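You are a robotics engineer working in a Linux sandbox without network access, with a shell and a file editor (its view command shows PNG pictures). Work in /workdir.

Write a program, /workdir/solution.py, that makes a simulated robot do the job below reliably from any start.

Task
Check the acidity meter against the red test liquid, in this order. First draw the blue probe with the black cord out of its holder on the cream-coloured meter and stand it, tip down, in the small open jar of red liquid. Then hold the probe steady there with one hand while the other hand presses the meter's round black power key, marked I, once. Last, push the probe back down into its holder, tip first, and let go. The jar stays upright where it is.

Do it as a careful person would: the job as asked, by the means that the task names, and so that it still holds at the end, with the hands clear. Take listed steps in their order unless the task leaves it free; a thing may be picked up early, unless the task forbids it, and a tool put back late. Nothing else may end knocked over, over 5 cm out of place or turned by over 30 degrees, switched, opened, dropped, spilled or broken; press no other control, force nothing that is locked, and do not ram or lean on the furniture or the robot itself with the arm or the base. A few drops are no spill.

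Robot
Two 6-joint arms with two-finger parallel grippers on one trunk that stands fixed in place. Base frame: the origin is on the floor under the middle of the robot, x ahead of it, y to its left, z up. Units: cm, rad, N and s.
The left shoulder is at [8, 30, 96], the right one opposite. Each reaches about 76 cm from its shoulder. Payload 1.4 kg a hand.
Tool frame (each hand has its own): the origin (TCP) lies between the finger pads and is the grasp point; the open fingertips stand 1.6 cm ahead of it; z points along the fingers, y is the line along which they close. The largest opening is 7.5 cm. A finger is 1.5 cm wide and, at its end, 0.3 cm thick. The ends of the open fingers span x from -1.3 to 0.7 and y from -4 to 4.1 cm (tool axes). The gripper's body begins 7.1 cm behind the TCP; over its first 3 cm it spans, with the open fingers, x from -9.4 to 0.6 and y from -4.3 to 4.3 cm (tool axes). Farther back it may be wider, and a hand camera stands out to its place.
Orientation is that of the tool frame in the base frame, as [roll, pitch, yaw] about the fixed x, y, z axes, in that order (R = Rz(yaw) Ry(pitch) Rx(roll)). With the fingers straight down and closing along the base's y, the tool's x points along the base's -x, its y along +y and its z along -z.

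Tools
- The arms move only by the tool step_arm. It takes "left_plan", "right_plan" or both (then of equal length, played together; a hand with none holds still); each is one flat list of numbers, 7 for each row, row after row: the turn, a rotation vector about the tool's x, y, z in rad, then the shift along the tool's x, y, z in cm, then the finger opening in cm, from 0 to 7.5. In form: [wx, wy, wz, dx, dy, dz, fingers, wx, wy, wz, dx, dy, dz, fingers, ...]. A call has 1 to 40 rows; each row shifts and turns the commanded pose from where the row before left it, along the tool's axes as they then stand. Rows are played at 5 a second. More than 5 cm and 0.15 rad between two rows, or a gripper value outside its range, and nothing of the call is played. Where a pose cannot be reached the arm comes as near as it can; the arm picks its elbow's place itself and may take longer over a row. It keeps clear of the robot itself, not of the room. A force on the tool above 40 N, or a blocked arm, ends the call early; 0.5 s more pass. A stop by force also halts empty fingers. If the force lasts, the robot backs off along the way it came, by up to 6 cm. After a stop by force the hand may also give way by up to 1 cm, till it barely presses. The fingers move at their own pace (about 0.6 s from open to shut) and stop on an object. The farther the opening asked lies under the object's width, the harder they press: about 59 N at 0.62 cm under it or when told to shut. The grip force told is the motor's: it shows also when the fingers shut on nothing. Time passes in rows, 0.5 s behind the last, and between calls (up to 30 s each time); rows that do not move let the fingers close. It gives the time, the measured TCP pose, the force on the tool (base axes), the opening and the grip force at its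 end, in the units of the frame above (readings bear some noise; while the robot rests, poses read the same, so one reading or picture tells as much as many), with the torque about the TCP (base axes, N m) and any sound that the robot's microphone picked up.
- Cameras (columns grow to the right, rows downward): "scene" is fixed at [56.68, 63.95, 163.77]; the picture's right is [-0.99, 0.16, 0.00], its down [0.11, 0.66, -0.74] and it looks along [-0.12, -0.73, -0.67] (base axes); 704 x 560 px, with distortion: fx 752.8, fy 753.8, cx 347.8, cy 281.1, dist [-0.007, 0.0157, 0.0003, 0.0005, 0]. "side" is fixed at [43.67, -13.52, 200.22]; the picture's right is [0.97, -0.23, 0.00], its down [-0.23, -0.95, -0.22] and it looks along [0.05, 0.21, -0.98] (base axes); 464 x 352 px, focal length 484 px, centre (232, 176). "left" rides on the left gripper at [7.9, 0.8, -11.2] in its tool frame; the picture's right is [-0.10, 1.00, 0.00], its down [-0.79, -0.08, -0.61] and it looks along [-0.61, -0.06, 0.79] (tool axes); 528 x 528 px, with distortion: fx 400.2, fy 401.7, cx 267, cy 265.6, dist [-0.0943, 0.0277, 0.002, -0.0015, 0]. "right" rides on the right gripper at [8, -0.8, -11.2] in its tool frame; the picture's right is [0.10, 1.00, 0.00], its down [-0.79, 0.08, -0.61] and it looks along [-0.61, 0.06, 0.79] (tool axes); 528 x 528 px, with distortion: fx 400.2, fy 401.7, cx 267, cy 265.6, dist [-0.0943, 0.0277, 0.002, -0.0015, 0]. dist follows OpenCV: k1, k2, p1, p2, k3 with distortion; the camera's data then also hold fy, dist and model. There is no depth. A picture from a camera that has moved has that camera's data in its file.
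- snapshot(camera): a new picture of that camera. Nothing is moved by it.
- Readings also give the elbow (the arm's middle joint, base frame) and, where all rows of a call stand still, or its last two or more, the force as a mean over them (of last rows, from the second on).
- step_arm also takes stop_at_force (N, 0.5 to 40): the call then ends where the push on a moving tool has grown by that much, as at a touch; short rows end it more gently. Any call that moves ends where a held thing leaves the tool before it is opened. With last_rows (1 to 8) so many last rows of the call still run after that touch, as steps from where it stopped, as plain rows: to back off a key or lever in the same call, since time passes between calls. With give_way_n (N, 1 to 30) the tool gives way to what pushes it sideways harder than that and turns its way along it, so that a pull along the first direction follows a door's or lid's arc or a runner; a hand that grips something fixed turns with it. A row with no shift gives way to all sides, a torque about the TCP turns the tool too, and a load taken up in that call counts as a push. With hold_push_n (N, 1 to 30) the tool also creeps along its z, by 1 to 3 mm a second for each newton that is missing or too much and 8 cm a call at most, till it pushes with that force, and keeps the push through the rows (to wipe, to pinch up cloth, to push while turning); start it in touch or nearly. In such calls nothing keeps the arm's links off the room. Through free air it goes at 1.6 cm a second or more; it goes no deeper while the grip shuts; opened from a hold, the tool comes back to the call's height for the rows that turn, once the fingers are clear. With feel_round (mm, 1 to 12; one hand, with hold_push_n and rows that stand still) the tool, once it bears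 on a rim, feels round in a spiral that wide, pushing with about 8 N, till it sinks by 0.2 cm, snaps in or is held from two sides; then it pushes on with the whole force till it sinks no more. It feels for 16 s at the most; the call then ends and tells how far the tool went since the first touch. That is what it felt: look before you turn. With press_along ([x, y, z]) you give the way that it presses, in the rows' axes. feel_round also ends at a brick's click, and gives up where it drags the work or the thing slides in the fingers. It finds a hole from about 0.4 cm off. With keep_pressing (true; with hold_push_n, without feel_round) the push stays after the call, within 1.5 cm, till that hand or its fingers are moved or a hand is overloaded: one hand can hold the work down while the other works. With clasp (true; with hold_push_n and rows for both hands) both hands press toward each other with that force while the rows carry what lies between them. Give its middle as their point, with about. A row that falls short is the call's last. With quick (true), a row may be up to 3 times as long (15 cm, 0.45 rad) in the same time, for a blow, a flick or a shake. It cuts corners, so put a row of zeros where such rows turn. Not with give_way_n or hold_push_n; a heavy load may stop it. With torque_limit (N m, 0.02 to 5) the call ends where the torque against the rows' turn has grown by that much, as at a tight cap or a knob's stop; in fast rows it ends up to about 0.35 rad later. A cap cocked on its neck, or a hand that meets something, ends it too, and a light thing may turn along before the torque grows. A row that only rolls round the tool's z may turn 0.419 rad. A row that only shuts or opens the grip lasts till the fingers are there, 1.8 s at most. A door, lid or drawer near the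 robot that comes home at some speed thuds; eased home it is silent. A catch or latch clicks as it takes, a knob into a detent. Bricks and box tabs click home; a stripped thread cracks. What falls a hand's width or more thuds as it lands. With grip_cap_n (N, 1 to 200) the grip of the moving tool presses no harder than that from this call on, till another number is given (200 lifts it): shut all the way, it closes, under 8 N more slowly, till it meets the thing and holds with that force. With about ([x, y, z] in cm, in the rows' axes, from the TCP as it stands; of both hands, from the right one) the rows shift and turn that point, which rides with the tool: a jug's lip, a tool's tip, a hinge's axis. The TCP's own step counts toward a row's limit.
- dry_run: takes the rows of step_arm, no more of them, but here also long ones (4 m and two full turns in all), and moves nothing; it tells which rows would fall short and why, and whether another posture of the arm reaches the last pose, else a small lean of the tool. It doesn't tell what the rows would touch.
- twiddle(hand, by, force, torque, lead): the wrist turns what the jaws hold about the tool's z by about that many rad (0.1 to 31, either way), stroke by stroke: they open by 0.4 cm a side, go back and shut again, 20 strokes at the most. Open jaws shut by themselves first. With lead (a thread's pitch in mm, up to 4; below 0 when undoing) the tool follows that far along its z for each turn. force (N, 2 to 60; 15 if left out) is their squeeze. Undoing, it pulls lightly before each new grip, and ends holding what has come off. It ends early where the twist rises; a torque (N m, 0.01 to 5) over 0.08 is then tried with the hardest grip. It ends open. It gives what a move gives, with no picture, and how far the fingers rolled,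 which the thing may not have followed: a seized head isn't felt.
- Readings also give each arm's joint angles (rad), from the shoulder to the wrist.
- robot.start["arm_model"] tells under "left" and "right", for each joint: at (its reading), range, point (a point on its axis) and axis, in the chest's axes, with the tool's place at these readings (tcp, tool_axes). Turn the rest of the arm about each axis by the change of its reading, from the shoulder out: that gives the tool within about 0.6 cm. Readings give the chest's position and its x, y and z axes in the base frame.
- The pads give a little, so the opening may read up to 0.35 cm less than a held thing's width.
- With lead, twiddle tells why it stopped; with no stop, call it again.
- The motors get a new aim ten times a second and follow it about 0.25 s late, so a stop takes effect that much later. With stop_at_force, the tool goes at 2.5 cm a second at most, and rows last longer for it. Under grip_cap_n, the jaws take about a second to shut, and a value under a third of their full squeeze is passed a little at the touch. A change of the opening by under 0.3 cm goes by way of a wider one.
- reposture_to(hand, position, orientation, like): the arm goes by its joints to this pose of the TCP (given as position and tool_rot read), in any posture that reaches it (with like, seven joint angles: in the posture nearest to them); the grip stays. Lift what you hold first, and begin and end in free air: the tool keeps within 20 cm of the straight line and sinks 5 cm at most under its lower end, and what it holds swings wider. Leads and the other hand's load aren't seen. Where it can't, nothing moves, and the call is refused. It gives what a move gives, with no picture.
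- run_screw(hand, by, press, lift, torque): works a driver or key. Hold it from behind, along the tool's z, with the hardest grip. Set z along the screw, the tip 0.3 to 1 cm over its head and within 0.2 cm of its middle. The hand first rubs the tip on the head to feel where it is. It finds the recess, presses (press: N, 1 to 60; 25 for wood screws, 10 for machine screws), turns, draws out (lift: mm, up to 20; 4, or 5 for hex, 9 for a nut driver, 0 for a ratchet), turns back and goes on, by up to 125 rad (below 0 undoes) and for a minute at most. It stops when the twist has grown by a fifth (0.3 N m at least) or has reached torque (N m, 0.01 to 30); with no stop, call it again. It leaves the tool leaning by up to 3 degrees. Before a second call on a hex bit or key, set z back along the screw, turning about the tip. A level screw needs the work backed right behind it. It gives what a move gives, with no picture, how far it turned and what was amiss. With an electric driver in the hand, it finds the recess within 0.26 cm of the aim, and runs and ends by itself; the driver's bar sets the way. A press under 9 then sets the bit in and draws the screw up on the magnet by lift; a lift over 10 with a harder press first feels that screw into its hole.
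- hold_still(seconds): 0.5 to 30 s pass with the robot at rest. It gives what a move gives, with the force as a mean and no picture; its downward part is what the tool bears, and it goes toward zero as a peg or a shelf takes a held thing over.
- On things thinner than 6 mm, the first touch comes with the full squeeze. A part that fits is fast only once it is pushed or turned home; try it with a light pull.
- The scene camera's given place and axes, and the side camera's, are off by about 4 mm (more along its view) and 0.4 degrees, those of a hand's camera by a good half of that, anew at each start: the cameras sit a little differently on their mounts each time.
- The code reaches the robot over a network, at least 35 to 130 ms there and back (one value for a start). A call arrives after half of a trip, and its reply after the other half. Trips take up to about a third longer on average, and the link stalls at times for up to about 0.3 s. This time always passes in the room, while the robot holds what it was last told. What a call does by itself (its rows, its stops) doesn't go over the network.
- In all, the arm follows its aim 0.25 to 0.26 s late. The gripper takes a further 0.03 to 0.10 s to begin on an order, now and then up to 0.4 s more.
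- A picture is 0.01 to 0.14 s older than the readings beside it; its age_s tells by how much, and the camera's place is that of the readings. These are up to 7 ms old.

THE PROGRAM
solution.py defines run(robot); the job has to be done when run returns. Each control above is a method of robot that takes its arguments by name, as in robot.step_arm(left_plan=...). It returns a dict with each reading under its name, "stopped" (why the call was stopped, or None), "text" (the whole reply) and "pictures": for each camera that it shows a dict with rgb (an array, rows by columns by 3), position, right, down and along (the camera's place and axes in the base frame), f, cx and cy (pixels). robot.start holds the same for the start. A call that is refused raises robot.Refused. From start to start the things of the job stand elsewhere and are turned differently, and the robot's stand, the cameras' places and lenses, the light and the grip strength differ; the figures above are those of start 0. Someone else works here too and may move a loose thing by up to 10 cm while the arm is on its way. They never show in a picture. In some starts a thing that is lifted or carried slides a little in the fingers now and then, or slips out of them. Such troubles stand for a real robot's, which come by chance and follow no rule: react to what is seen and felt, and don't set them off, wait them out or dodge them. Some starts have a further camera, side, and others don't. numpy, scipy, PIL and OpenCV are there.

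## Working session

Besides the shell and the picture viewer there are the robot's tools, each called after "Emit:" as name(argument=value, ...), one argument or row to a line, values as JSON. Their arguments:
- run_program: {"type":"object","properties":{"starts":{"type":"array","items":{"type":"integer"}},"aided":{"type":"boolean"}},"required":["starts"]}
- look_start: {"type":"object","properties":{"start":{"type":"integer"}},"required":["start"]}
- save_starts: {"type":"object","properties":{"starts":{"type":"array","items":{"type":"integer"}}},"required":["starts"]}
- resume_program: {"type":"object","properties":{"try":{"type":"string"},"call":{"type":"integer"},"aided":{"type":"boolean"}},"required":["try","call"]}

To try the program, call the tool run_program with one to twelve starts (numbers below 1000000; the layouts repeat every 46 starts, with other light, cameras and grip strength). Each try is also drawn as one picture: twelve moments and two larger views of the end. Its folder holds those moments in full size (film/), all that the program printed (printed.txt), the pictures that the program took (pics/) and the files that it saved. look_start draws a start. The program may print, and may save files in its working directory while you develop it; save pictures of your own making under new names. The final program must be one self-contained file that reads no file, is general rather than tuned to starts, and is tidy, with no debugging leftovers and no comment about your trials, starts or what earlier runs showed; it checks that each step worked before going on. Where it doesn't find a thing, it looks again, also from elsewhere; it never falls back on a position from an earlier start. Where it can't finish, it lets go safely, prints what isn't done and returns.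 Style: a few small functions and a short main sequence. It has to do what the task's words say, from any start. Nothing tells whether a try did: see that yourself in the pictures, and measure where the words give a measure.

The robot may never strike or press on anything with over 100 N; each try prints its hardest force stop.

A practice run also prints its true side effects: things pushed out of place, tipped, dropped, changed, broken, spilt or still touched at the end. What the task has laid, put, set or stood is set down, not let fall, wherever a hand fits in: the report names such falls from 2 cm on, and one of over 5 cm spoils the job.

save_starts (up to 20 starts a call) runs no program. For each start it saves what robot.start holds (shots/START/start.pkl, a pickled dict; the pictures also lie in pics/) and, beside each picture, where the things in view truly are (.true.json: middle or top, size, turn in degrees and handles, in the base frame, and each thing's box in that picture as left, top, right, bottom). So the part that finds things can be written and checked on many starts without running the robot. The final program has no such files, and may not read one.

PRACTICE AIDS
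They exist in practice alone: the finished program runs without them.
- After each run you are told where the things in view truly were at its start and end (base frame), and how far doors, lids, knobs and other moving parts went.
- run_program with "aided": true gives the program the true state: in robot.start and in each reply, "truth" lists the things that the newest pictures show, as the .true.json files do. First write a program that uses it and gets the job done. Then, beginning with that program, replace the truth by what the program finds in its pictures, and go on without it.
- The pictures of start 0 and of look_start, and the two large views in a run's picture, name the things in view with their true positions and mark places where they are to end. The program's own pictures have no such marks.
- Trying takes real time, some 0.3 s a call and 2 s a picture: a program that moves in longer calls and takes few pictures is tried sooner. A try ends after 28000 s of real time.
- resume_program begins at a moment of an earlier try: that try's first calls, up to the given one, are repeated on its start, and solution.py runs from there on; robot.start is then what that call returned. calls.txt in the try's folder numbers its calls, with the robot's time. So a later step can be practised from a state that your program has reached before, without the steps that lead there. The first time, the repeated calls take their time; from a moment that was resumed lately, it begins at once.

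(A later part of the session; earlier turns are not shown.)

Emit:
run_program(
  starts=[143,187,211,219,233,235,220,221],
  aided=true,
)

```text
start 143: the program ran to its end; ended at 396 s after 188 calls; force stops 0; side effects: none; picture: runs/031_start143/film.png
truly, at the start (base frame, cm): meter probe middle [78.5, -2.4, 98.5], turned -90.0 degrees; red buffer jar middle [45.4, -2.0, 93.7], turned 90.0 degrees; meter power key middle [74.5, -7.5, 93.4], slid to -0.0 (shut 0.0, open 0.2); probe holder top [78.5, -2.4, 90.9], turned -90.0 degrees; red screw cap middle [52.0, 19.0, 90.7], turned -90.0 degrees; yellow buffer jar middle [57.0, 40.0, 93.7], turned -90.0 degrees; yellow screw cap middle [57.0, 40.0, 97.1], turned -90.0 degrees; pump inlet tube middle [46.5, -57.2, 93.3]; sample jar middle [55.0, 50.0, 93.7], turned -90.0 degrees; white screw cap middle [55.0, 50.0, 97.1], turned -90.0 degrees; tube clamp lever middle [47.4, -58.5, 101.0], turned to -0.0 degrees (shut 0.0, open 70.0); current knob middle [69.1, -33.0, 93.6], turned to 0.0 degrees (shut 0.0, open 270.0); thumb nut middle [69.5, 30.0, 93.3], turned -90.0 degrees; thumb nut middle [69.5, 22.0, 93.3], turned -90.0 degrees; supply power switch middle [69.8, -23.8, 93.5], turned to -12.0 degrees (shut -12.0, open 12.0); green test lead middle [63.6, -46.7, 109.5]
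truly, at the end (base frame, cm): meter probe middle [78.6, -2.6, 98.5], turned -136.0 degrees; red buffer jar middle [45.4, -2.0, 93.7], turned 90.0 degrees; meter power key middle [74.5, -7.4, 93.4], slid to -0.0 (shut 0.0, open 0.2); probe holder top [78.5, -2.3, 90.9], turned -90.0 degrees; tube clamp lever middle [47.4, -58.5, 101.0], turned to -0.0 degrees (shut 0.0, open 70.0); pump direction switch middle [51.3, -59.5, 103.9], turned to 0.0 degrees (shut -25.0, open 25.0); pump inlet tube middle [46.5, -57.2, 93.3]; tube connector middle [44.7, -57.9, 90.7], turned -52.0 degrees; white screw cap middle [55.0, 50.0, 97.1], turned -90.0 degrees; pump track shoe middle [48.4, -64.5, 99.5], slid to -0.0 (shut 0.0, open 0.6); yellow screw cap middle [57.0, 40.0, 97.1], turned -90.0 degrees; green crocodile clip middle [53.8, -65.4, 118.7], turned -90.0 degrees; pump rotor middle [48.7, -64.4, 96.2], turned to 0.0 degrees (shut 0.0, open 360.0); sample jar middle [55.0, 50.0, 93.7], turned -90.0 degrees; flow cell middle [50.1, -69.7, 114.3], turned -90.0 degrees; yellow buffer jar middle [57.0, 40.0, 93.7], turned -90.0 degrees
truly, parts that move: meter power key slides from 0 (shut) to 2 (open) mm: -0 at the start, -0 to 0.7 on the way, -0 at the end; tube clamp lever turns from 0 (shut) to 70 (open) degrees: -0 at the start, -0 to -0 on the way, -0 at the end; current knob turns from 0 (shut) to 270 (open) degrees: 0 at the start, 0 to 0 on the way, 0 at the end; supply power switch turns from -12 (shut) to 12 (open) degrees: -12 at the start, -12 to -12 on the way, -12 at the end; calibration key slides from 0 (shut) to 2 (open) mm: -0 at the start, -0 to -0 on the way, -0 at the end; dial turns from 0 (shut) to 355 (open) degrees: 0 at the start, 0 to 0 on the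 way, 0 at the end; output key slides from 0 (shut) to 2 (open) mm: -0 at the start, -0 to -0 on the way, -0 at the end; counter zero key slides from 0 (shut) to 2 (open) mm: -0 at the start, -0 to -0 on the way, -0 at the end
no side
cleared 188

start 187: the program ran to its end; ended at 765 s after 399 calls; force stops 3, the hardest at 40 N; side effects: none; picture: runs/031_start187/film.png
truly, at the start (base frame, cm): meter probe middle [78.5, -2.4, 98.5], turned -90.0 degrees; red buffer jar middle [44.4, 5.5, 93.7], turned -151.0 degrees; meter power key middle [74.5, -7.5, 93.4], slid to -0.0 (shut 0.0, open 0.2); probe holder top [78.5, -2.4, 90.9], turned -90.0 degrees; red screw cap middle [52.0, 19.0, 90.7], turned -90.0 degrees; yellow buffer jar middle [57.0, 40.0, 93.7], turned -90.0 degrees; yellow screw cap middle [57.0, 40.0, 97.1], turned -90.0 degrees; sample jar middle [55.0, 50.0, 93.7], turned -90.0 degrees; white screw cap middle [55.0, 50.0, 97.1], turned -90.0 degrees; current knob middle [69.1, -33.0, 93.6], turned to 0.0 degrees (shut 0.0, open 270.0); thumb nut middle [69.5, 30.0, 93.3], turned -90.0 degrees; output key middle [70.0, -27.4, 93.6], slid to -0.0 (shut 0.0, open 0.2); thumb nut middle [69.5, 22.0, 93.3], turned -90.0 degrees; supply power switch middle [69.8, -23.8, 93.5], turned to -12.0 degrees (shut -12.0, open 12.0); counter zero key middle [70.0, -34.2, 98.3], slid to -0.0 (shut 0.0, open 0.2); green test lead middle [63.6, -46.7, 109.5]
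truly, at the end (base frame, cm): meter probe middle [78.1, -2.2, 98.5], turned -73.0 degrees; red buffer jar middle [44.2, 5.5, 93.7], turned -151.0 degrees; meter power key middle [74.5, -7.4, 93.4], slid to -0.0 (shut 0.0, open 0.2); probe holder top [78.4, -2.3, 90.9], turned -89.0 degrees; tube clamp lever middle [47.4, -58.5, 101.0], turned to -0.0 degrees (shut 0.0, open 70.0); pump inlet tube middle [46.5, -57.2, 93.3]; tube connector middle [44.7, -57.9, 90.7], turned -52.0 degrees; white screw cap middle [55.0, 50.0, 97.1], turned -90.0 degrees; yellow screw cap middle [57.0, 40.0, 97.1], turned -90.0 degrees; pump track shoe middle [48.4, -64.5, 99.5], slid to -0.0 (shut 0.0, open 0.6); sample jar middle [55.0, 50.0, 93.7], turned -90.0 degrees; pump rotor middle [48.7, -64.4, 96.2], turned to 0.0 degrees (shut 0.0, open 360.0); yellow buffer jar middle [57.0, 40.0, 93.7], turned -90.0 degrees; flow cell middle [50.1, -69.7, 114.3], turned -90.0 degrees; green test lead middle [63.6, -46.7, 109.5]; pump speed knob middle [53.8, -66.6, 104.1], turned to 135.0 degrees (shut 0.0, open 270.0)
truly, parts that move: meter power key slides from 0 (shut) to 2 (open) mm: -0 at the start, -0 to 0.8 on the way, -0 at the end; current knob turns from 0 (shut) to 270 (open) degrees: 0 at the start, 0 to 0 on the way, 0 at the end; output key slides from 0 (shut) to 2 (open) mm: -0 at the start, -0 to -0 on the way, -0 at the end; supply power switch turns from -12 (shut) to 12 (open) degrees: -12 at the start, -12 to -12 on the way, -12 at the end; counter zero key slides from 0 (shut) to 2 (open) mm: -0 at the start, -0 to -0 on the way, -0 at the end; calibration key slides from 0 (shut) to 2 (open) mm: -0 at the start, -0 to -0 on the way, -0 at the end; dial turns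 from 0 (shut) to 355 (open) degrees: 0 at the start, 0 to 0 on the way, 0 at the end; tube clamp lever turns from 0 (shut) to 70 (open) degrees: -0 at the start, -0 to -0 on the way, -0 at the end
no side
cleared 303 cleared 399

start 211: the program ran to its end; ended at 1160 s after 601 calls; force stops 0; side effects: none; picture: runs/031_start211/film.png
truly, at the start (base frame, cm): meter probe middle [78.5, -2.4, 98.5], turned -90.0 degrees; red buffer jar middle [44.6, 12.9, 93.7], turned -92.0 degrees; meter power key middle [74.5, -7.5, 93.4], slid to -0.0 (shut 0.0, open 0.2); probe holder top [78.5, -2.4, 90.9], turned -90.0 degrees; red screw cap middle [52.0, 19.0, 90.7], turned -90.0 degrees; yellow buffer jar middle [57.0, 40.0, 93.7], turned -90.0 degrees; yellow screw cap middle [57.0, 40.0, 97.1], turned -90.0 degrees; sample jar middle [55.0, 50.0, 93.7], turned -90.0 degrees; white screw cap middle [55.0, 50.0, 97.1], turned -90.0 degrees; current knob middle [69.1, -33.0, 93.6], turned to 0.0 degrees (shut 0.0, open 270.0); thumb nut middle [69.5, 30.0, 93.3], turned -90.0 degrees; output key middle [70.0, -27.4, 93.6], slid to -0.0 (shut 0.0, open 0.2); supply power switch middle [69.8, -23.8, 93.5], turned to -12.0 degrees (shut -12.0, open 12.0); thumb nut middle [69.5, 22.0, 93.3], turned -90.0 degrees; counter zero key middle [70.0, -34.2, 98.3], slid to -0.0 (shut 0.0, open 0.2); green test lead middle [63.6, -46.7, 109.5]
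truly, at the end (base frame, cm): meter probe middle [45.9, 13.1, 97.6], turned -110.0 degrees; red buffer jar middle [44.6, 12.9, 93.7], turned -93.0 degrees; meter power key middle [74.5, -7.5, 93.4], slid to -0.0 (shut 0.0, open 0.2); probe holder top [78.4, -2.4, 90.9], turned -89.0 degrees; tube clamp lever middle [47.4, -58.5, 101.0], turned to -0.0 degrees (shut 0.0, open 70.0); pump direction switch middle [51.3, -59.5, 103.9], turned to 0.0 degrees (shut -25.0, open 25.0); pump inlet tube middle [46.5, -57.2, 93.3]; tube connector middle [44.7, -57.9, 90.7], turned -52.0 degrees; white screw cap middle [55.0, 50.0, 97.1], turned -90.0 degrees; yellow screw cap middle [57.0, 40.0, 97.1], turned -90.0 degrees; pump track shoe middle [48.4, -64.5, 99.5], slid to -0.0 (shut 0.0, open 0.6); sample jar middle [55.0, 50.0, 93.7], turned -90.0 degrees; pump rotor middle [48.7, -64.4, 96.2], turned to 0.0 degrees (shut 0.0, open 360.0); yellow buffer jar middle [57.0, 40.0, 93.7], turned -90.0 degrees; flow cell middle [50.1, -69.7, 114.3], turned -90.0 degrees; green test lead middle [63.6, -46.7, 109.5]
truly, parts that move: meter power key slides from 0 (shut) to 2 (open) mm: -0 at the start, -0 to 0.6 on the way, -0 at the end; current knob turns from 0 (shut) to 270 (open) degrees: 0 at the start, 0 to 0 on the way, 0 at the end; output key slides from 0 (shut) to 2 (open) mm: -0 at the start, -0 to -0 on the way, -0 at the end; supply power switch turns from -12 (shut) to 12 (open) degrees: -12 at the start, -12 to -12 on the way, -12 at the end; counter zero key slides from 0 (shut) to 2 (open) mm: -0 at the start, -0 to -0 on the way, -0 at the end; pump speed knob turns from 0 (shut) to 270 (open) degrees: 135 at the start, 135 to 135 on the way, 135 at the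 end; calibration key slides from 0 (shut) to 2 (open) mm: -0 at the start, -0 to -0 on the way, -0 at the end; dial turns from 0 (shut) to 355 (open) degrees: 0 at the start, 0 to 0 on the way, -0 at the end
no side
cleared 295 cleared 393 cleared 601 Not done: putting the probe back (the probe does not go into its holder).

start 219: the program ran to its end; ended at 362 s after 185 calls; force stops 0; side effects: none; picture: runs/031_start219/film.png
truly, at the start (base frame, cm): meter probe middle [73.5, -7.4, 98.5], turned -90.0 degrees; red buffer jar middle [58.6, -7.8, 93.7], turned -105.0 degrees; meter power key middle [69.5, -12.5, 93.4], slid to -0.0 (shut 0.0, open 0.2); probe holder top [73.5, -7.4, 90.9], turned -90.0 degrees; yellow buffer jar middle [52.0, 35.0, 93.7], turned -90.0 degrees; red screw cap middle [47.0, 14.0, 90.7], turned -90.0 degrees; yellow screw cap middle [52.0, 35.0, 97.1], turned -90.0 degrees; sample jar middle [50.0, 45.0, 93.7], turned -90.0 degrees; white screw cap middle [50.0, 45.0, 97.1], turned -90.0 degrees; supply power switch middle [64.8, -28.8, 93.5], turned to -12.0 degrees (shut -12.0, open 12.0); thumb nut middle [64.5, 25.0, 93.3], turned -90.0 degrees; current knob middle [64.1, -38.0, 93.6], turned to 0.0 degrees (shut 0.0, open 270.0); thumb nut middle [64.5, 17.0, 93.3], turned -90.0 degrees; tube clamp lever middle [42.4, -63.5, 101.0], turned to -0.0 degrees (shut 0.0, open 70.0); bench scale tare button middle [66.1, 42.6, 91.9], slid to -0.0 (shut 0.0, open 0.2); tube fitting middle [68.5, 26.0, 91.2], turned -90.0 degrees
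truly, at the end (base frame, cm): meter probe middle [73.7, -7.3, 98.5], turned -101.0 degrees; red buffer jar middle [58.6, -7.8, 93.7], turned -105.0 degrees; meter power key middle [69.5, -12.5, 93.4], slid to -0.0 (shut 0.0, open 0.2); probe holder top [73.5, -7.3, 90.9], turned -90.0 degrees; white screw cap middle [50.0, 45.0, 97.1], turned -90.0 degrees; yellow screw cap middle [52.0, 35.0, 97.1], turned -90.0 degrees; tube clamp lever middle [42.4, -63.5, 101.0], turned to -0.0 degrees (shut 0.0, open 70.0); sample jar middle [50.0, 45.0, 93.7], turned -90.0 degrees; pump direction switch middle [46.3, -64.5, 103.9], turned to 0.0 degrees (shut -25.0, open 25.0); yellow buffer jar middle [52.0, 35.0, 93.7], turned -90.0 degrees; pump inlet tube middle [41.5, -62.2, 93.3]; tube connector middle [39.7, -62.9, 90.7], turned -52.0 degrees; green test lead middle [58.6, -51.7, 109.5]; pump track shoe middle [43.4, -69.5, 99.5], slid to -0.0 (shut 0.0, open 0.6); green crocodile clip middle [48.8, -70.4, 118.7], turned -90.0 degrees; pump rotor middle [43.7, -69.4, 96.2], turned to 0.0 degrees (shut 0.0, open 360.0)
truly, parts that move: meter power key slides from 0 (shut) to 2 (open) mm: -0 at the start, -0 to 0.6 on the way, -0 at the end; supply power switch turns from -12 (shut) to 12 (open) degrees: -12 at the start, -12 to -12 on the way, -12 at the end; current knob turns from 0 (shut) to 270 (open) degrees: 0 at the start, 0 to 0 on the way, 0 at the end; tube clamp lever turns from 0 (shut) to 70 (open) degrees: -0 at the start, -0 to -0 on the way, -0 at the end; bench scale tare button slides from 0 (shut) to 2 (open) mm: -0 at the start, -0 to -0 on the way, -0 at the end; calibration key slides from 0 (shut) to 2 (open) mm: -0 at the start, -0 to -0 on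 the way, -0 at the end; pump speed knob turns from 0 (shut) to 270 (open) degrees: 135 at the start, 135 to 135 on the way, 135 at the end; dial turns from 0 (shut) to 355 (open) degrees: 0 at the start, 0 to 0 on the way, 0 at the end
no side
cleared 185

start 233: the program ran to its end; ended at 427 s after 221 calls; force stops 0; side effects: none; picture: runs/031_start233/film.png
truly, at the start (base frame, cm): meter probe middle [78.5, -2.4, 98.5], turned -90.0 degrees; red buffer jar middle [44.4, 5.5, 93.7], turned -151.0 degrees; meter power key middle [74.5, -7.5, 93.4], slid to -0.0 (shut 0.0, open 0.2); probe holder top [78.5, -2.4, 90.9], turned -90.0 degrees; red screw cap middle [52.0, 19.0, 90.7], turned -90.0 degrees; yellow buffer jar middle [57.0, 40.0, 93.7], turned -90.0 degrees; yellow screw cap middle [57.0, 40.0, 97.1], turned -90.0 degrees; sample jar middle [55.0, 50.0, 93.7], turned -90.0 degrees; white screw cap middle [55.0, 50.0, 97.1], turned -90.0 degrees; tube clamp lever middle [47.4, -58.5, 101.0], turned to -0.0 degrees (shut 0.0, open 70.0); current knob middle [69.1, -33.0, 93.6], turned to 0.0 degrees (shut 0.0, open 270.0); thumb nut middle [69.5, 30.0, 93.3], turned -90.0 degrees; thumb nut middle [69.5, 22.0, 93.3], turned -90.0 degrees; supply power switch middle [69.8, -23.8, 93.5], turned to -12.0 degrees (shut -12.0, open 12.0); stained titanium electrode middle [71.6, 26.0, 92.2], turned -90.0 degrees; green test lead middle [63.6, -46.7, 109.5]
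truly, at the end (base frame, cm): meter probe middle [78.9, -2.1, 98.5], turned -108.0 degrees; red buffer jar middle [44.5, 5.5, 93.7], turned -151.0 degrees; meter power key middle [74.7, -7.1, 93.4], slid to -0.0 (shut 0.0, open 0.2); probe holder top [78.8, -2.1, 90.9], turned -92.0 degrees; tube clamp lever middle [47.4, -58.5, 101.0], turned to -0.0 degrees (shut 0.0, open 70.0); pump direction switch middle [51.3, -59.5, 103.9], turned to 0.0 degrees (shut -25.0, open 25.0); pump inlet tube middle [46.5, -57.2, 93.3]; tube connector middle [44.7, -57.9, 90.7], turned -52.0 degrees; white screw cap middle [55.0, 50.0, 97.1], turned -90.0 degrees; yellow screw cap middle [57.0, 40.0, 97.1], turned -90.0 degrees; pump track shoe middle [48.4, -64.5, 99.5], slid to -0.0 (shut 0.0, open 0.6); green crocodile clip middle [53.8, -65.4, 118.7], turned -90.0 degrees; sample jar middle [55.0, 50.0, 93.7], turned -90.0 degrees; yellow buffer jar middle [57.0, 40.0, 93.7], turned -90.0 degrees; pump rotor middle [48.7, -64.4, 96.2], turned to 0.0 degrees (shut 0.0, open 360.0); flow cell middle [50.1, -69.7, 114.3], turned -90.0 degrees
truly, parts that move: meter power key slides from 0 (shut) to 2 (open) mm: -0 at the start, -0 to 0.7 on the way, -0 at the end; tube clamp lever turns from 0 (shut) to 70 (open) degrees: -0 at the start, -0 to -0 on the way, -0 at the end; current knob turns from 0 (shut) to 270 (open) degrees: 0 at the start, 0 to 0 on the way, 0 at the end; supply power switch turns from -12 (shut) to 12 (open) degrees: -12 at the start, -12 to -12 on the way, -12 at the end; pump speed knob turns from 0 (shut) to 270 (open) degrees: 135 at the start, 135 to 135 on the way, 135 at the end; calibration key slides from 0 (shut) to 2 (open) mm: -0 at the start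, -0 to -0 on the way, -0 at the end; dial turns from 0 (shut) to 355 (open) degrees: 0 at the start, 0 to 0 on the way, 0 at the end; output key slides from 0 (shut) to 2 (open) mm: -0 at the start, -0 to -0 on the way, -0 at the end
no side
cleared 220 cleared 221

start 235: the program ran to its end; ended at 412 s after 201 calls; force stops 0; side effects: none; picture: runs/031_start235/film.png
truly, at the start (base frame, cm): meter probe middle [78.5, -2.4, 98.5], turned -90.0 degrees; red buffer jar middle [45.4, -2.0, 93.7], turned 90.0 degrees; meter power key middle [74.5, -7.5, 93.4], slid to -0.0 (shut 0.0, open 0.2); probe holder top [78.5, -2.4, 90.9], turned -90.0 degrees; red screw cap middle [52.0, 19.0, 90.7], turned -90.0 degrees; yellow buffer jar middle [57.0, 40.0, 93.7], turned -90.0 degrees; yellow screw cap middle [57.0, 40.0, 97.1], turned -90.0 degrees; sample jar middle [55.0, 50.0, 93.7], turned -90.0 degrees; white screw cap middle [55.0, 50.0, 97.1], turned -90.0 degrees; tube clamp lever middle [47.4, -58.5, 101.0], turned to -0.0 degrees (shut 0.0, open 70.0); current knob middle [69.1, -33.0, 93.6], turned to 0.0 degrees (shut 0.0, open 270.0); thumb nut middle [69.5, 30.0, 93.3], turned -90.0 degrees; output key middle [70.0, -27.4, 93.6], slid to -0.0 (shut 0.0, open 0.2); supply power switch middle [69.8, -23.8, 93.5], turned to -12.0 degrees (shut -12.0, open 12.0); thumb nut middle [69.5, 22.0, 93.3], turned -90.0 degrees; counter zero key middle [70.0, -34.2, 98.3], slid to -0.0 (shut 0.0, open 0.2)
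truly, at the end (base frame, cm): meter probe middle [78.4, -2.5, 98.5], turned -102.0 degrees; red buffer jar middle [45.5, -2.0, 93.7], turned 90.0 degrees; meter power key middle [74.5, -7.5, 93.4], slid to -0.0 (shut 0.0, open 0.2); probe holder top [78.5, -2.4, 90.9], turned -90.0 degrees; tube clamp lever middle [47.4, -58.5, 101.0], turned to -0.0 degrees (shut 0.0, open 70.0); pump direction switch middle [51.3, -59.5, 103.9], turned to 0.0 degrees (shut -25.0, open 25.0); pump inlet tube middle [46.5, -57.2, 93.3]; tube connector middle [44.7, -57.9, 90.7], turned -52.0 degrees; white screw cap middle [55.0, 50.0, 97.1], turned -90.0 degrees; pump track shoe middle [48.4, -64.5, 99.5], slid to -0.0 (shut 0.0, open 0.6); yellow screw cap middle [57.0, 40.0, 97.1], turned -90.0 degrees; green crocodile clip middle [53.8, -65.4, 118.7], turned -90.0 degrees; pump rotor middle [48.7, -64.4, 96.2], turned to 0.0 degrees (shut 0.0, open 360.0); sample jar middle [55.0, 50.0, 93.7], turned -90.0 degrees; flow cell middle [50.1, -69.7, 114.3], turned -90.0 degrees; yellow buffer jar middle [57.0, 40.0, 93.7], turned -90.0 degrees
truly, parts that move: meter power key slides from 0 (shut) to 2 (open) mm: -0 at the start, -0 to 0.6 on the way, -0 at the end; tube clamp lever turns from 0 (shut) to 70 (open) degrees: -0 at the start, -0 to -0 on the way, -0 at the end; current knob turns from 0 (shut) to 270 (open) degrees: 0 at the start, 0 to 0 on the way, 0 at the end; output key slides from 0 (shut) to 2 (open) mm: -0 at the start, -0 to -0 on the way, -0 at the end; supply power switch turns from -12 (shut) to 12 (open) degrees: -12 at the start, -12 to -12 on the way, -12 at the end; counter zero key slides from 0 (shut) to 2 (open) mm: -0 at the start, -0 to -0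 on the way, -0 at the end; pump speed knob turns from 0 (shut) to 270 (open) degrees: 135 at the start, 135 to 135 on the way, 135 at the end; calibration key slides from 0 (shut) to 2 (open) mm: -0 at the start, -0 to -0 on the way, -0 at the end
no side
cleared 201

start 220: the program ran to its end; ended at 267 s after 134 calls; force stops 0; side effects: none; picture: runs/031_start220/film.png
truly, at the start (base frame, cm): meter probe middle [68.5, -2.4, 98.5], turned -90.0 degrees; red buffer jar middle [42.8, 10.4, 93.7], turned -94.0 degrees; meter power key middle [64.5, -7.5, 93.4], slid to -0.0 (shut 0.0, open 0.2); probe holder top [68.5, -2.4, 90.9], turned -90.0 degrees; tube clamp lever middle [37.4, -58.5, 101.0], turned to -0.0 degrees (shut 0.0, open 70.0); pump inlet tube middle [36.5, -57.2, 93.3]; red screw cap middle [42.0, 19.0, 90.7], turned -90.0 degrees; yellow screw cap middle [47.0, 40.0, 97.1], turned -90.0 degrees; tube connector middle [34.7, -57.9, 90.7], turned -52.0 degrees; yellow buffer jar middle [47.0, 40.0, 93.7], turned -90.0 degrees; pump direction switch middle [41.3, -59.5, 103.9], turned to 0.0 degrees (shut -25.0, open 25.0); pump rotor middle [38.7, -64.4, 96.2], turned to 0.0 degrees (shut 0.0, open 360.0); white screw cap middle [45.0, 50.0, 97.1], turned -90.0 degrees; sample jar middle [45.0, 50.0, 93.7], turned -90.0 degrees; feed tube middle [32.4, -72.0, 94.7]; peristaltic pump middle [46.4, -62.0, 98.2], turned -73.0 degrees
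truly, at the end (base frame, cm): meter probe middle [68.4, -2.4, 98.5], turned -91.0 degrees; red buffer jar middle [42.8, 10.4, 93.7], turned -94.0 degrees; meter power key middle [64.5, -7.5, 93.4], slid to -0.0 (shut 0.0, open 0.2); probe holder top [68.5, -2.3, 90.9], turned -90.0 degrees; tube clamp lever middle [37.4, -58.5, 101.0], turned to -0.0 degrees (shut 0.0, open 70.0); pump direction switch middle [41.3, -59.5, 103.9], turned to 0.0 degrees (shut -25.0, open 25.0); pump inlet tube middle [36.5, -57.2, 93.3]; white screw cap middle [45.0, 50.0, 97.1], turned -90.0 degrees; yellow screw cap middle [47.0, 40.0, 97.1], turned -90.0 degrees; green test lead middle [53.6, -46.7, 109.5]; tube connector middle [34.7, -57.9, 90.7], turned -52.0 degrees; pump track shoe middle [38.4, -64.5, 99.5], slid to -0.0 (shut 0.0, open 0.6); green crocodile clip middle [43.8, -65.4, 118.7], turned -90.0 degrees; sample jar middle [45.0, 50.0, 93.7], turned -90.0 degrees; yellow buffer jar middle [47.0, 40.0, 93.7], turned -90.0 degrees; pump rotor middle [38.7, -64.4, 96.2], turned to 0.0 degrees (shut 0.0, open 360.0)
truly, parts that move: meter power key slides from 0 (shut) to 2 (open) mm: -0 at the start, -0 to 0.7 on the way, -0 at the end; tube clamp lever turns from 0 (shut) to 70 (open) degrees: -0 at the start, -0 to -0 on the way, -0 at the end; pump direction switch turns from -25 (shut) to 25 (open) degrees: 0 at the start, 0 to 0 on the way, 0 at the end; pump rotor turns from 0 (shut) to 360 (open) degrees: 0 at the start, 0 to 0 on the way, 0 at the end; calibration key slides from 0 (shut) to 2 (open) mm: -0 at the start, -0 to -0 on the way, -0 at the end; dial turns from 0 (shut) to 355 (open) degrees: 0 at the start, 0 to 0 on the way, 0 at the end; supply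 power switch turns from -12 (shut) to 12 (open) degrees: -12 at the start, -12 to -12 on the way, -12 at the end; output key slides from 0 (shut) to 2 (open) mm: -0 at the start, -0 to -0 on the way, -0 at the end
no side
cleared 134

start 221: the program ran to its end; ended at 264 s after 136 calls; force stops 0; side effects: none; picture: runs/031_start221/film.png
truly, at the start (base frame, cm): meter probe middle [68.5, -2.4, 98.5], turned -90.0 degrees; red buffer jar middle [45.7, 3.1, 93.7], turned -31.0 degrees; meter power key middle [64.5, -7.5, 93.4], slid to -0.0 (shut 0.0, open 0.2); probe holder top [68.5, -2.4, 90.9], turned -90.0 degrees; tube clamp lever middle [37.4, -58.5, 101.0], turned to -0.0 degrees (shut 0.0, open 70.0); red screw cap middle [42.0, 19.0, 90.7], turned -90.0 degrees; tube connector middle [34.7, -57.9, 90.7], turned -52.0 degrees; yellow buffer jar middle [47.0, 40.0, 93.7], turned -90.0 degrees; pump direction switch middle [41.3, -59.5, 103.9], turned to 0.0 degrees (shut -25.0, open 25.0); pump rotor middle [38.7, -64.4, 96.2], turned to 0.0 degrees (shut 0.0, open 360.0); white screw cap middle [45.0, 50.0, 97.1], turned -90.0 degrees; sample jar middle [45.0, 50.0, 93.7], turned -90.0 degrees; pump speed knob middle [43.8, -66.6, 104.1], turned to 135.0 degrees (shut 0.0, open 270.0); feed tube middle [32.4, -72.0, 94.7]; peristaltic pump middle [46.4, -62.0, 98.2], turned -73.0 degrees; green test lead middle [53.6, -46.7, 109.5]
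truly, at the end (base frame, cm): meter probe middle [68.4, -2.1, 98.5], turned -90.0 degrees; red buffer jar middle [45.7, 3.1, 93.7], turned -31.0 degrees; meter power key middle [64.5, -7.5, 93.4], slid to -0.0 (shut 0.0, open 0.2); probe holder top [68.5, -2.4, 90.9], turned -90.0 degrees; tube clamp lever middle [37.4, -58.5, 101.0], turned to -0.0 degrees (shut 0.0, open 70.0); pump direction switch middle [41.3, -59.5, 103.9], turned to 0.0 degrees (shut -25.0, open 25.0); pump inlet tube middle [36.5, -57.2, 93.3]; green test lead middle [53.6, -46.7, 109.5]; tube connector middle [34.7, -57.9, 90.7], turned -52.0 degrees; pump track shoe middle [38.4, -64.5, 99.5], slid to -0.0 (shut 0.0, open 0.6); green crocodile clip middle [43.8, -65.4, 118.7], turned -90.0 degrees; pump rotor middle [38.7, -64.4, 96.2], turned to 0.0 degrees (shut 0.0, open 360.0); flow cell middle [40.1, -69.7, 114.3], turned -90.0 degrees; pump speed knob middle [43.8, -66.6, 104.1], turned to 135.0 degrees (shut 0.0, open 270.0); peristaltic pump middle [46.4, -62.0, 98.2], turned -73.0 degrees; red screw cap middle [42.0, 19.0, 90.7], turned -90.0 degrees
truly, parts that move: meter power key slides from 0 (shut) to 2 (open) mm: -0 at the start, -0 to 0.6 on the way, -0 at the end; tube clamp lever turns from 0 (shut) to 70 (open) degrees: -0 at the start, -0 to -0 on the way, -0 at the end; pump direction switch turns from -25 (shut) to 25 (open) degrees: 0 at the start, 0 to 0 on the way, 0 at the end; pump rotor turns from 0 (shut) to 360 (open) degrees: 0 at the start, 0 to 0 on the way, 0 at the end; pump speed knob turns from 0 (shut) to 270 (open) degrees: 135 at the start, 135 to 135 on the way, 135 at the end; calibration key slides from 0 (shut) to 2 (open) mm: -0 at the start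, -0 to -0 on the way, -0 at the end; dial turns from 0 (shut) to 355 (open) degrees: 0 at the start, 0 to 0 on the way, 0 at the end; supply power switch turns from -12 (shut) to 12 (open) degrees: -12 at the start, -12 to -12 on the way, -12 at the end
no side
cleared 136
```

```bash
cd /workdir; ls; wc -l src/*; cat src/e_job.py
```

```text
__pycache__
ba.py
bak
base.py
cal.pkl
cal.py
cal2.py
cal3.py
calcv.py
calfit.py
calfit2.py
calfit3.py
calfit4.py
calset.pkl
calset.py
ed.py
exp.py
exp_elbow.py
exp_key.py
exp_key2.py
exp_key3.py
exp_key4_tail.py
exp_key5_tail.py
exp_key6_tail.py
exp_key7_tail.py
fitset.py
fitshow.py
jarerr.py
jl.npy
kin.py
lg.sh
m.png
m2.png
make.py
meas.py
mock
mock.py
mont.py
o.png
o0
o0.txt
o1
o1.txt
o2.png
pics
runs
shape.py
shots
sol_dbg.py
solution.py
src
start0
t1.py
t10.py
t11.py
t12.py
t13.py
t14.py
t15.py
t16.py
t2.py
t20.py
t21.py
t22.py
t23.py
t24.py
t25.py
t26.py
t27.py
t28.py
t29.py
t3.py
t30.py
t31.py
t4.py
t5.py
t6.py
t7.py
t8.py
t9.py
tab.py
tips.py
util.py
vis.py
   81 src/a_head.py
  210 src/b_vision.py
  180 src/c_arm.py
  186 src/d_cell.py
  398 src/e_job.py
   92 src/z_debug.py
 1147 total
# ---------------------------------------------------------------- planning

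DEPTHS = np.array([-1.3, 0.3, 1.8, 3.5, 5.3, HOLDER_RIM - HOLDER_FLOOR])  # of the tip under the holder's rim
TIPS = np.array([(0.75, 1.25, 1.7), (0.75, -1.25, 1.7)])  # corners of the finger that presses and the one that rests
ANY_GRIP = (0.15, 0, 0.3)  # a grip's style: its pitch, its depth, and by how much the pitch may differ


def grip(spin, pitch, depth):
    """The tool's pose on the probe's cap, in the probe's frame; depth: the cap's place along the fingers."""
    return about(Z, spin) @ frame(GRIP * Z) @ pitched(pitch) @ frame(np.multiply.outer(-depth, Z))


def backed(rise, lengths):
    """Shifts of the tool backward and, by the angles `rise`, upward."""
    way = np.outer(np.cos(rise), Z) + np.outer(abs(np.sin(rise)), X)
    return frame(-way[:, None] * np.array(lengths)[:, None])


def holder_path(cell, arm, spin, lean):
    """Probe poses down the holder. It leans towards the arm by a share of the holder's play."""
    inside = np.maximum(DEPTHS, 0) / 2
    tilt = abs(lean[:, None]) * np.minimum(0.16, 0.22 / (inside + 0.01))
    return (frame(cell.meter[:3, 3] + np.outer(HOLDER_RIM - inside, Z)) @ about(Z, arm.heading(cell.meter[:3, 3]))
            @ about(Y, -tilt) @ about(Z, spin[:, None]) @ frame(np.outer(inside - DEPTHS, Z)))


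def choose_carrier(cell):
    """The hand that takes the probe out and back, and its grip. The left is best: the key is on the right."""
    options = []
    for arm, handicap in ((cell.left, 0), (cell.right, 10)):
        def poses(x):
            hold = grip(0, 0.2 + x[:, 2], x[:, 3])[:, None]
            path, home = (holder_path(cell, arm, x[:, 0], lean) @ hold for lean in (x[:, 1], 0 * x[:, 1]))
            return np.concatenate([path, home[:, -1:] @ backed(x[:, 4], (0, 3.5, 7))], 1)
        with suppress(Trouble):
            _, x, cost = cell.choose(arm, poses, [0.6, 1, 0.45, 1.1, 1.2], lambda x: 30 * x[:, 3] ** 2)
            options.append((cost + handicap, arm, (0.2 + x[2], x[3], 0)))
    if not options:
        raise Trouble('the holder is out of reach')
    return min(options, key=lambda option: option[0])[1:]


def way_into_holder(cell, arm, spin=0.0, freedom=0.6):
    """Tool poses that bring the held probe from over the holder down to its floor."""
    def poses(x):
        path = holder_path(cell, arm, spin + x[:, 0], x[:, 1]) @ np.linalg.inv(arm.held)
        return np.concatenate([path, path[:, -1:] @ backed(x[:, 2], (3.5, 7))], 1)
    return cell.choose(arm, poses, [freedom, 1, 1.2])[0][:-2]


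def way_into_jar(cell, arm):
    """Tool poses that bring the held probe from over the jar down to its floor."""
    def poses(x):
        stand = (frame(cell.jar[:3, 3] + 3.5 * Z) @ about(Z, arm.heading(cell.jar[:3, 3]) + x[:, 0])
                 @ about(Y, x[:, 1]) @ frame(-3.5 * Z) @ np.linalg.inv(arm.held))
        return frame(np.outer((JAR_RIM + 1.3, 5, JAR_FLOOR + 0.5), Z)) @ stand[:, None]
    return cell.choose(arm, poses, [1.0, 0.18])[0]


def way_to_probe(cell, arm, style):
    """Tool poses from before the standing probe to its cap, and the probe's pose in the hand there."""
    axis, (pitch, depth, freedom) = cell.probe[:3, 2], style
    probe = frame(cell.probe[:3, 3]) @ turn(unit(np.cross(Z, axis)) * np.arccos(axis[2].clip(-1, 1)))

    def poses(x):
        on = probe @ grip(arm.heading(probe[:3, 3]) + x[:, 0], pitch + x[:, 1], depth)
        return on[:, None] @ backed(x[:, 2], (6, 3, 0))
    way, x, _ = cell.choose(arm, poses, [1.0, freedom, 1.2])
    return way, np.linalg.inv(grip(0, pitch + x[1], depth))


def on_key(cell, arm):
    """The tool's pose with one fingertip on the case and the other raised a little over the power key."""
    face = cell.meter @ FACE

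    def poses(x):
        hand = about(Z, arm.heading(face[:3, 3]) + x[:, 0]) @ pitched(0.46 + x[:, 1])
        nx, ny, _ = (face[:3, 2] @ hand[:, :3, :3]).T
        spot = frame(apply(face, np.outer(x[:, 2], X) - 0.15 * Z))
        flat = spot @ hand @ about(Z, np.arctan(ny / nx)) @ frame(-TIPS[0])
        rolled = flat @ frame(TIPS[1]) @ about(Z, 0.16 / np.hypot(nx, ny)) @ frame(-TIPS[1])
        return frame(0.7 * Z) @ rolled[:, None]

    def wish(x):  # the key's middle, and a hand steep enough to keep its camera off the bench
        return 150 * x[:, 2] ** 2 + 1e4 * np.minimum(x[:, 1], 0) ** 2
    return frame(-0.7 * Z) @ cell.choose(arm, poses, [0.6, 0.3, 0.4], wish)[0][0]


# ---------------------------------------------------------------- where the probe is

def in_holder(cell, probe, deeper=-0.5):
    """Whether the probe passes through the holder's mouth, its tip deeper than so far under the rim."""
    tip, axis = probe[:3, 3] - apply(cell.meter, HOLDER_RIM * Z), probe[:3, 2]
    return axis[2] > 0.8 and -tip[2] > deeper and np.hypot(*(tip - axis * min(tip[2], 0) / axis[2])[:2]) < 1.1


def is_home(cell):
    return in_holder(cell, cell.probe, DEPTHS[-1] - 0.4)


def in_jar(cell, probe, deeper=-1.0):
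    tip = probe[:3, 3] - apply(cell.jar, JAR_RIM * Z)
    return probe[2, 2] > 0.8 and -tip[2] > deeper and np.hypot(*tip[:2]) < 2.3


def sights(cell, place):
    """Points for a camera to keep in view while the probe is at this place."""
    mast = np.array([(x, -x, z) for z in (0, 5, 10, 15) for x in (1, -1)]) + np.r_[place[:2], BENCH]
    if np.hypot(*(place - cell.meter[:3, 3])[:2]) > 3:
        return mast
    return np.vstack([apply(cell.meter, CASE), mast * (1, 1, 8 / 15) + (8 + 7 / 15 * BENCH) * Z])


def see_held(cell, arm, free=True):
    """The pose of the held probe. This tells how it lies in the hand or, unless it hangs free, how far it has slid."""
    pose, shown = see_probe(cell.look(arm, cell.other(arm)), arm.probe(), [1.2, 0.8, 2.5, 0.15, 0.35, 0], GRIP)
    if not shown:
        raise Trouble('the probe is not to be seen in the hand')
    arm.held = np.linalg.inv(arm.tool()) @ pose if free else arm.held @ frame(offset(arm.probe(), pose)[2] * Z)
    return pose


def find_probe(cell, views):
    """Note the pose of the probe while no hand holds it."""
    fits = [see_probe(views, cell.meter @ frame(HOLDER_FLOOR * Z), [0.8, 0.8, 0.5, 0.1, 0.1, 0], 3.5),
            see_probe(views, cell.jar @ frame(JAR_FLOOR * Z), [1.2, 1.2, 0.4, 0.45, 0.45, 0], 3.5)]
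    pose, shown = max(fits, key=lambda fit: fit[1])
    if not shown:
        raise Trouble('the probe is not to be seen')
    cell.probe = pose


# ---------------------------------------------------------------- handling the probe

def approach(cell, arm, style):
    """Bring the open fingers round the standing probe's cap; gives the probe's pose in the hand."""
    for _ in range(4):
        start = way_to_probe(cell, arm, style)[0][0]
        cell.go(arm, start)
        views = cell.look(arm, cell.other(arm))
        views[0].doubt = 0.03
        find_probe(cell, views)
        way, held = way_to_probe(cell, arm, style)
        if np.linalg.norm(way[0, :3, 3] - start[:3, 3]) < 2:
            break
    arm.follow(arm.joints(way[1:])[0], 1.2)
    arm.level(0 * Z, way[-1, 2, 3])
    return held


def take(cell, arm, style):
    """Grasp the standing probe while the other hand watches. A narrow grip is on the cap's edge and is made anew."""
    helper = cell.other(arm)
    cell.watch(helper, sights(cell, cell.probe[:3, 3]), 0.35 * arm.side)
    find_probe(cell, cell.look(helper))
    arm.fingers(AJAR)
    for deeper, least in ((0, 1.37), (0.5, 1.37), (0.5, 1.0)):
        held = approach(cell, arm, np.subtract(style, (0, deeper, 0)))
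        arm.fingers(0)
        arm.held, cell.probe = held, None
        if least < arm.gap < 1.8:
            return
        let_go(cell, arm)
    raise Trouble('the fingers miss the probe')


def let_go(cell, arm):
    """Open the fingers, draw them back and see how the probe has come to rest."""
    cell.probe, arm.held = arm.probe(), None
    arm.fingers(AJAR)
    way = cell.choose(arm, lambda x: arm.tool() @ backed(x[:, 0], (3.5, 7)), [1.2])[0]
    arm.follow(arm.joints(way)[0], 1.2)
    with suppress(Trouble):
        find_probe(cell, cell.look(arm, cell.other(arm)))


def lift_out(cell, arm):
    """Draw the held probe up out of the holder or the jar, till its tip is seen to be clear."""
    probe, rim = arm.probe(), BENCH + HOLDER_RIM
    if in_holder(cell, probe):
        spin = np.arctan2(probe[1, 0], probe[0, 0]) - arm.heading(cell.meter[:3, 3])
        arm.follow(arm.joints(way_into_holder(cell, arm, spin, 0)[-2::-1])[0], 1.0)
    else:
        arm.glide(frame((rim + 1.3 - probe[2, 3]) * Z) @ arm.tool())
    for _ in range(4):
        arm.level(arm.held[:3, 3], rim + 2.4, 0.6)
        if see_held(cell, arm)[2, 3] > rim + 1.2:
            return
    raise Trouble('the probe does not come clear')


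def line_up(cell, arm, way, mouth, within, aside):
    """Bring the probe's tip right over a mouth(), in the pose that the way into it begins with."""
    if arm.probe()[2, 3] < BENCH + HOLDER_RIM + 0.5:
        lift_out(cell, arm)
    helper, off, tilt = cell.other(arm), np.inf, 0
    for _ in range(9):
        if off > 2.5:
            cell.rest(helper)
            cell.travel(arm, arm.above(way(cell, arm)[0], 3.5))
            cell.watch(helper, sights(cell, mouth()), aside)
        else:
            if off > 1.0 or tilt > 0.08:
                arm.glide(frame(1.2 * Z) @ way(cell, arm)[0])
            arm.level(arm.held[:3, 3], mouth()[2] + 1.2, 0.5)
            arm.centre(arm.held[:3, 3], mouth(), within / 2.5)
        probe = see_held(cell, arm)
        tip = probe[:3, 3] - mouth()
        off, tilt = np.hypot(*tip[:2]), np.linalg.norm(probe[:3, 2] - (way(cell, arm)[0] @ arm.held)[:3, 2])
        if off < within and tilt < 0.08 and 0.2 < tip[2] < 2.2:
            return arm.centre(arm.held[:3, 3], mouth(), within / 1.7)
    if off > 2 * within:
        raise Trouble('the probe does not come into line')


def settle_in_jar(cell, arm, way):
    arm.follow(arm.joints(way)[0], 0.9)
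    arm.level(arm.held[:3, 3], BENCH + JAR_FLOOR - 0.2, 0.2, falling=True)
    if not in_jar(cell, see_held(cell, arm, False), JAR_RIM - 1.6):
        raise Trouble('the probe does not stand in the jar')


def stand_in_jar(cell, arm):
    """Carry the probe over the jar and lower it to the jar's floor."""
    for aside in (0, -0.5, 0.5):
        line_up(cell, arm, way_into_jar, lambda: apply(cell.jar, JAR_RIM * Z), 0.7, aside)
        if cell.jar_seen:
            return settle_in_jar(cell, arm, way_into_jar(cell, arm))
    raise Trouble('the jar is not to be seen')


def hold_in_jar(cell, arm, style):
    """Take the probe that stands in the jar, and set it upright in the jar's middle."""
    take(cell, arm, style)
    down = way_into_jar(cell, arm)[-1]
    arm.glide(frame(0.8 * Z) @ down, 0.7)
    settle_in_jar(cell, arm, down[None])


def stand_in_holder(cell, arm):
    """Carry the probe to its holder and push it down in."""
    def mouth():  # aimed a little short, as the tip swings outward on its way down
        return apply(cell.meter, HOLDER_RIM * Z) - 0.22 * unit((cell.meter[:3, 3] - arm.base) * (1, 1, 0))
    for aside in (0, -0.4, 0.4):
        line_up(cell, arm, way_into_holder, mouth, 0.2, aside)
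        if cell.meter_seen:
            arm.level(arm.held[:3, 3], BENCH + HOLDER_RIM - 1.7)
            if in_holder(cell, see_held(cell, arm, False), 0.8):
                break
        arm.level(arm.held[:3, 3], BENCH + HOLDER_RIM + 2)
    else:
        raise Trouble('the probe does not go into its holder')
    probe = arm.probe()
    spin = np.arctan2(probe[1, 0], probe[0, 0]) - arm.heading(cell.meter[:3, 3])
    arm.follow(arm.joints(way_into_holder(cell, arm, spin, 0)[3:])[0], 0.8)
    for _ in range(3):
        arm.level(arm.held[:3, 3], BENCH + HOLDER_FLOOR - 0.05, 0.15, falling=True)
        if in_holder(cell, see_held(cell, arm, False), DEPTHS[-1] - 0.4):
            return
    raise Trouble('the probe does not go home')


def fetch(cell):
    """Take the probe with the hand that suits the holder best, and draw it out of the holder or the jar."""
    cell.carrier, cell.style = choose_carrier(cell)
    (hold_in_jar if in_jar(cell, cell.probe) else take)(cell, cell.carrier, cell.style)
    lift_out(cell, cell.carrier)


# ---------------------------------------------------------------- the key

def hover(cell, arm):
    """Bring the hand over the power key, where its camera sees the display; tells whether that is on."""
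    for _ in range(4):
        key = apply(cell.meter, FACE[:3, 3])
        cell.travel(arm, arm.above(on_key(cell, arm), 6))
        view = cell.look(arm)[0]
        if cell.meter_seen and np.linalg.norm(apply(cell.meter, FACE[:3, 3]) - key) < 0.4:
            return strokes(view, cell.meter) > 3
    raise Trouble('the power key is not to be seen')


def press(cell, arm):
    """Rest one finger on the case to steady the hand, and roll the other onto the key till the display answers."""
    def tips(tool):  # the height of the pressing finger, and where the resting one is
        return apply(np.linalg.inv(cell.meter @ FACE) @ tool, TIPS).reshape(-1, 6)[:, [2, 4, 5]]

    def roll(down, rows=1):
        return 'click' in arm.steer([3, 4, 5], tips, [-down, 0, 0], rows)
    pose = on_key(cell, arm)
    rest = apply(pose, TIPS[1])
    arm.follow([arm.above(pose, 1.2)], 1.2)
    arm.centre(TIPS[1], rest)
    arm.lower(apply(arm.tool(), TIPS[1])[2] - rest[2] + 1.8)
    since_click = int(roll(tips(arm.tool())[0] @ (1, 0, -1) - 0.22, 4))
    shown = strokes(cell.glance(arm), cell.meter)
    for _ in range(25):
        since_click += roll(0.015) or since_click > 0
        before, shown = shown, strokes(cell.glance(arm), cell.meter)
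        if since_click > 2 or since_click and abs(shown - before) > 1.2:
            break
    roll(-0.35)
    arm.lower(-5)


def press_key(cell, arm):
    """Press the power key once, and leave the meter time for its reading."""
    arm.fingers(2.2)
    for _ in range(4):
        on = hover(cell, arm)
        cell.was_on = on if cell.was_on is None else cell.was_on
        if on != cell.was_on:
            return cell.robot.hold_still(seconds=6)
        press(cell, arm)
    raise Trouble('the power key does not answer')


# ---------------------------------------------------------------- the job

def survey(cell):
    """Find the meter, the jar and the probe, and calibrate both arms on the meter."""
    cell.meter = cell.seek(find_meter)
    cell.probe = cell.meter @ frame(HOLDER_FLOOR * Z)
    cell.jar = cell.seek(lambda views: find_jar(views, cell.meter @ frame(-22 * X), 32))
    cell.withdraw()
    for arm in (cell.left, cell.right):
        for aside in (-0.3, 0.3):
            cell.watch(arm, apply(cell.meter, np.vstack([CASE, DISPLAY])), aside)
            cell.look(arm)
        cell.rest(arm)
        if not arm.sightings:
            raise Trouble(f'the {arm.name} camera does not find the meter')


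def measure(cell):
    """Stand the probe in the red liquid, and hold it there with the left hand while the right presses the key."""
    if not in_jar(cell, cell.probe):
        fetch(cell)
        stand_in_jar(cell, cell.carrier)
        if cell.carrier is cell.right or not COLLAR < np.linalg.inv(cell.left.held)[2, 3] < GRIP + 0.8:
            let_go(cell, cell.carrier)
    if cell.left.held is None:
        hold_in_jar(cell, cell.left, cell.style if cell.carrier is cell.left else ANY_GRIP)
    press_key(cell, cell.right)


def put_back(cell):
    """Push the probe back into its holder."""
    if cell.left.held is not None:
        cell.watch(cell.right, sights(cell, cell.jar[:3, 3]))
        (lift_out if cell.carrier is cell.left else let_go)(cell, cell.left)
    if cell.probe is not None and not is_home(cell):
        fetch(cell)
    if cell.probe is None:
        stand_in_holder(cell, cell.carrier)
        let_go(cell, cell.carrier)
    clear_hands(cell)
    if not is_home(cell):
        raise Trouble('the probe has not stayed in its holder')


def clear_hands(cell):
    """Let go of the probe where it stands safely, draw both arms back and see where the probe is."""
    for arm in (cell.left, cell.right):
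        if arm.held is not None:
            arm.fingers(0)
            for stand in (stand_in_jar, stand_in_holder):
                if arm.gap > 0.7 and not (in_jar(cell, arm.probe(), 0) or in_holder(cell, arm.probe(), 0.5)):
                    with suppress(Trouble):
                        stand(cell, arm)
            if arm.gap > 0.7 and arm.probe()[2, 3] > BENCH + 1.4:
                arm.level(arm.held[:3, 3], BENCH + JAR_FLOOR)
            let_go(cell, arm)
    for arm in (cell.carrier or cell.left, cell.left, cell.right):
        cell.rest(arm)
    if cell.jar is not None:
        cell.seek(lambda views: find_probe(cell, views))


def attempt(cell, step, what):
    """Try a step up to three times, with cleared hands after each failure; tells whether it worked."""
    for _ in range(3):
        try:
            step(cell)
            return True
        except Exception as trouble:
            why = trouble
        with suppress(Exception):
            clear_hands(cell)
    print(f'Not done: {what} ({why}).')
    return False


def run(robot):
    cell = Cell(robot)
    if attempt(cell, survey, 'the whole job'):
        attempt(cell, measure, 'the reading in the red liquid')
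        attempt(cell, put_back, 'putting the probe back')
```

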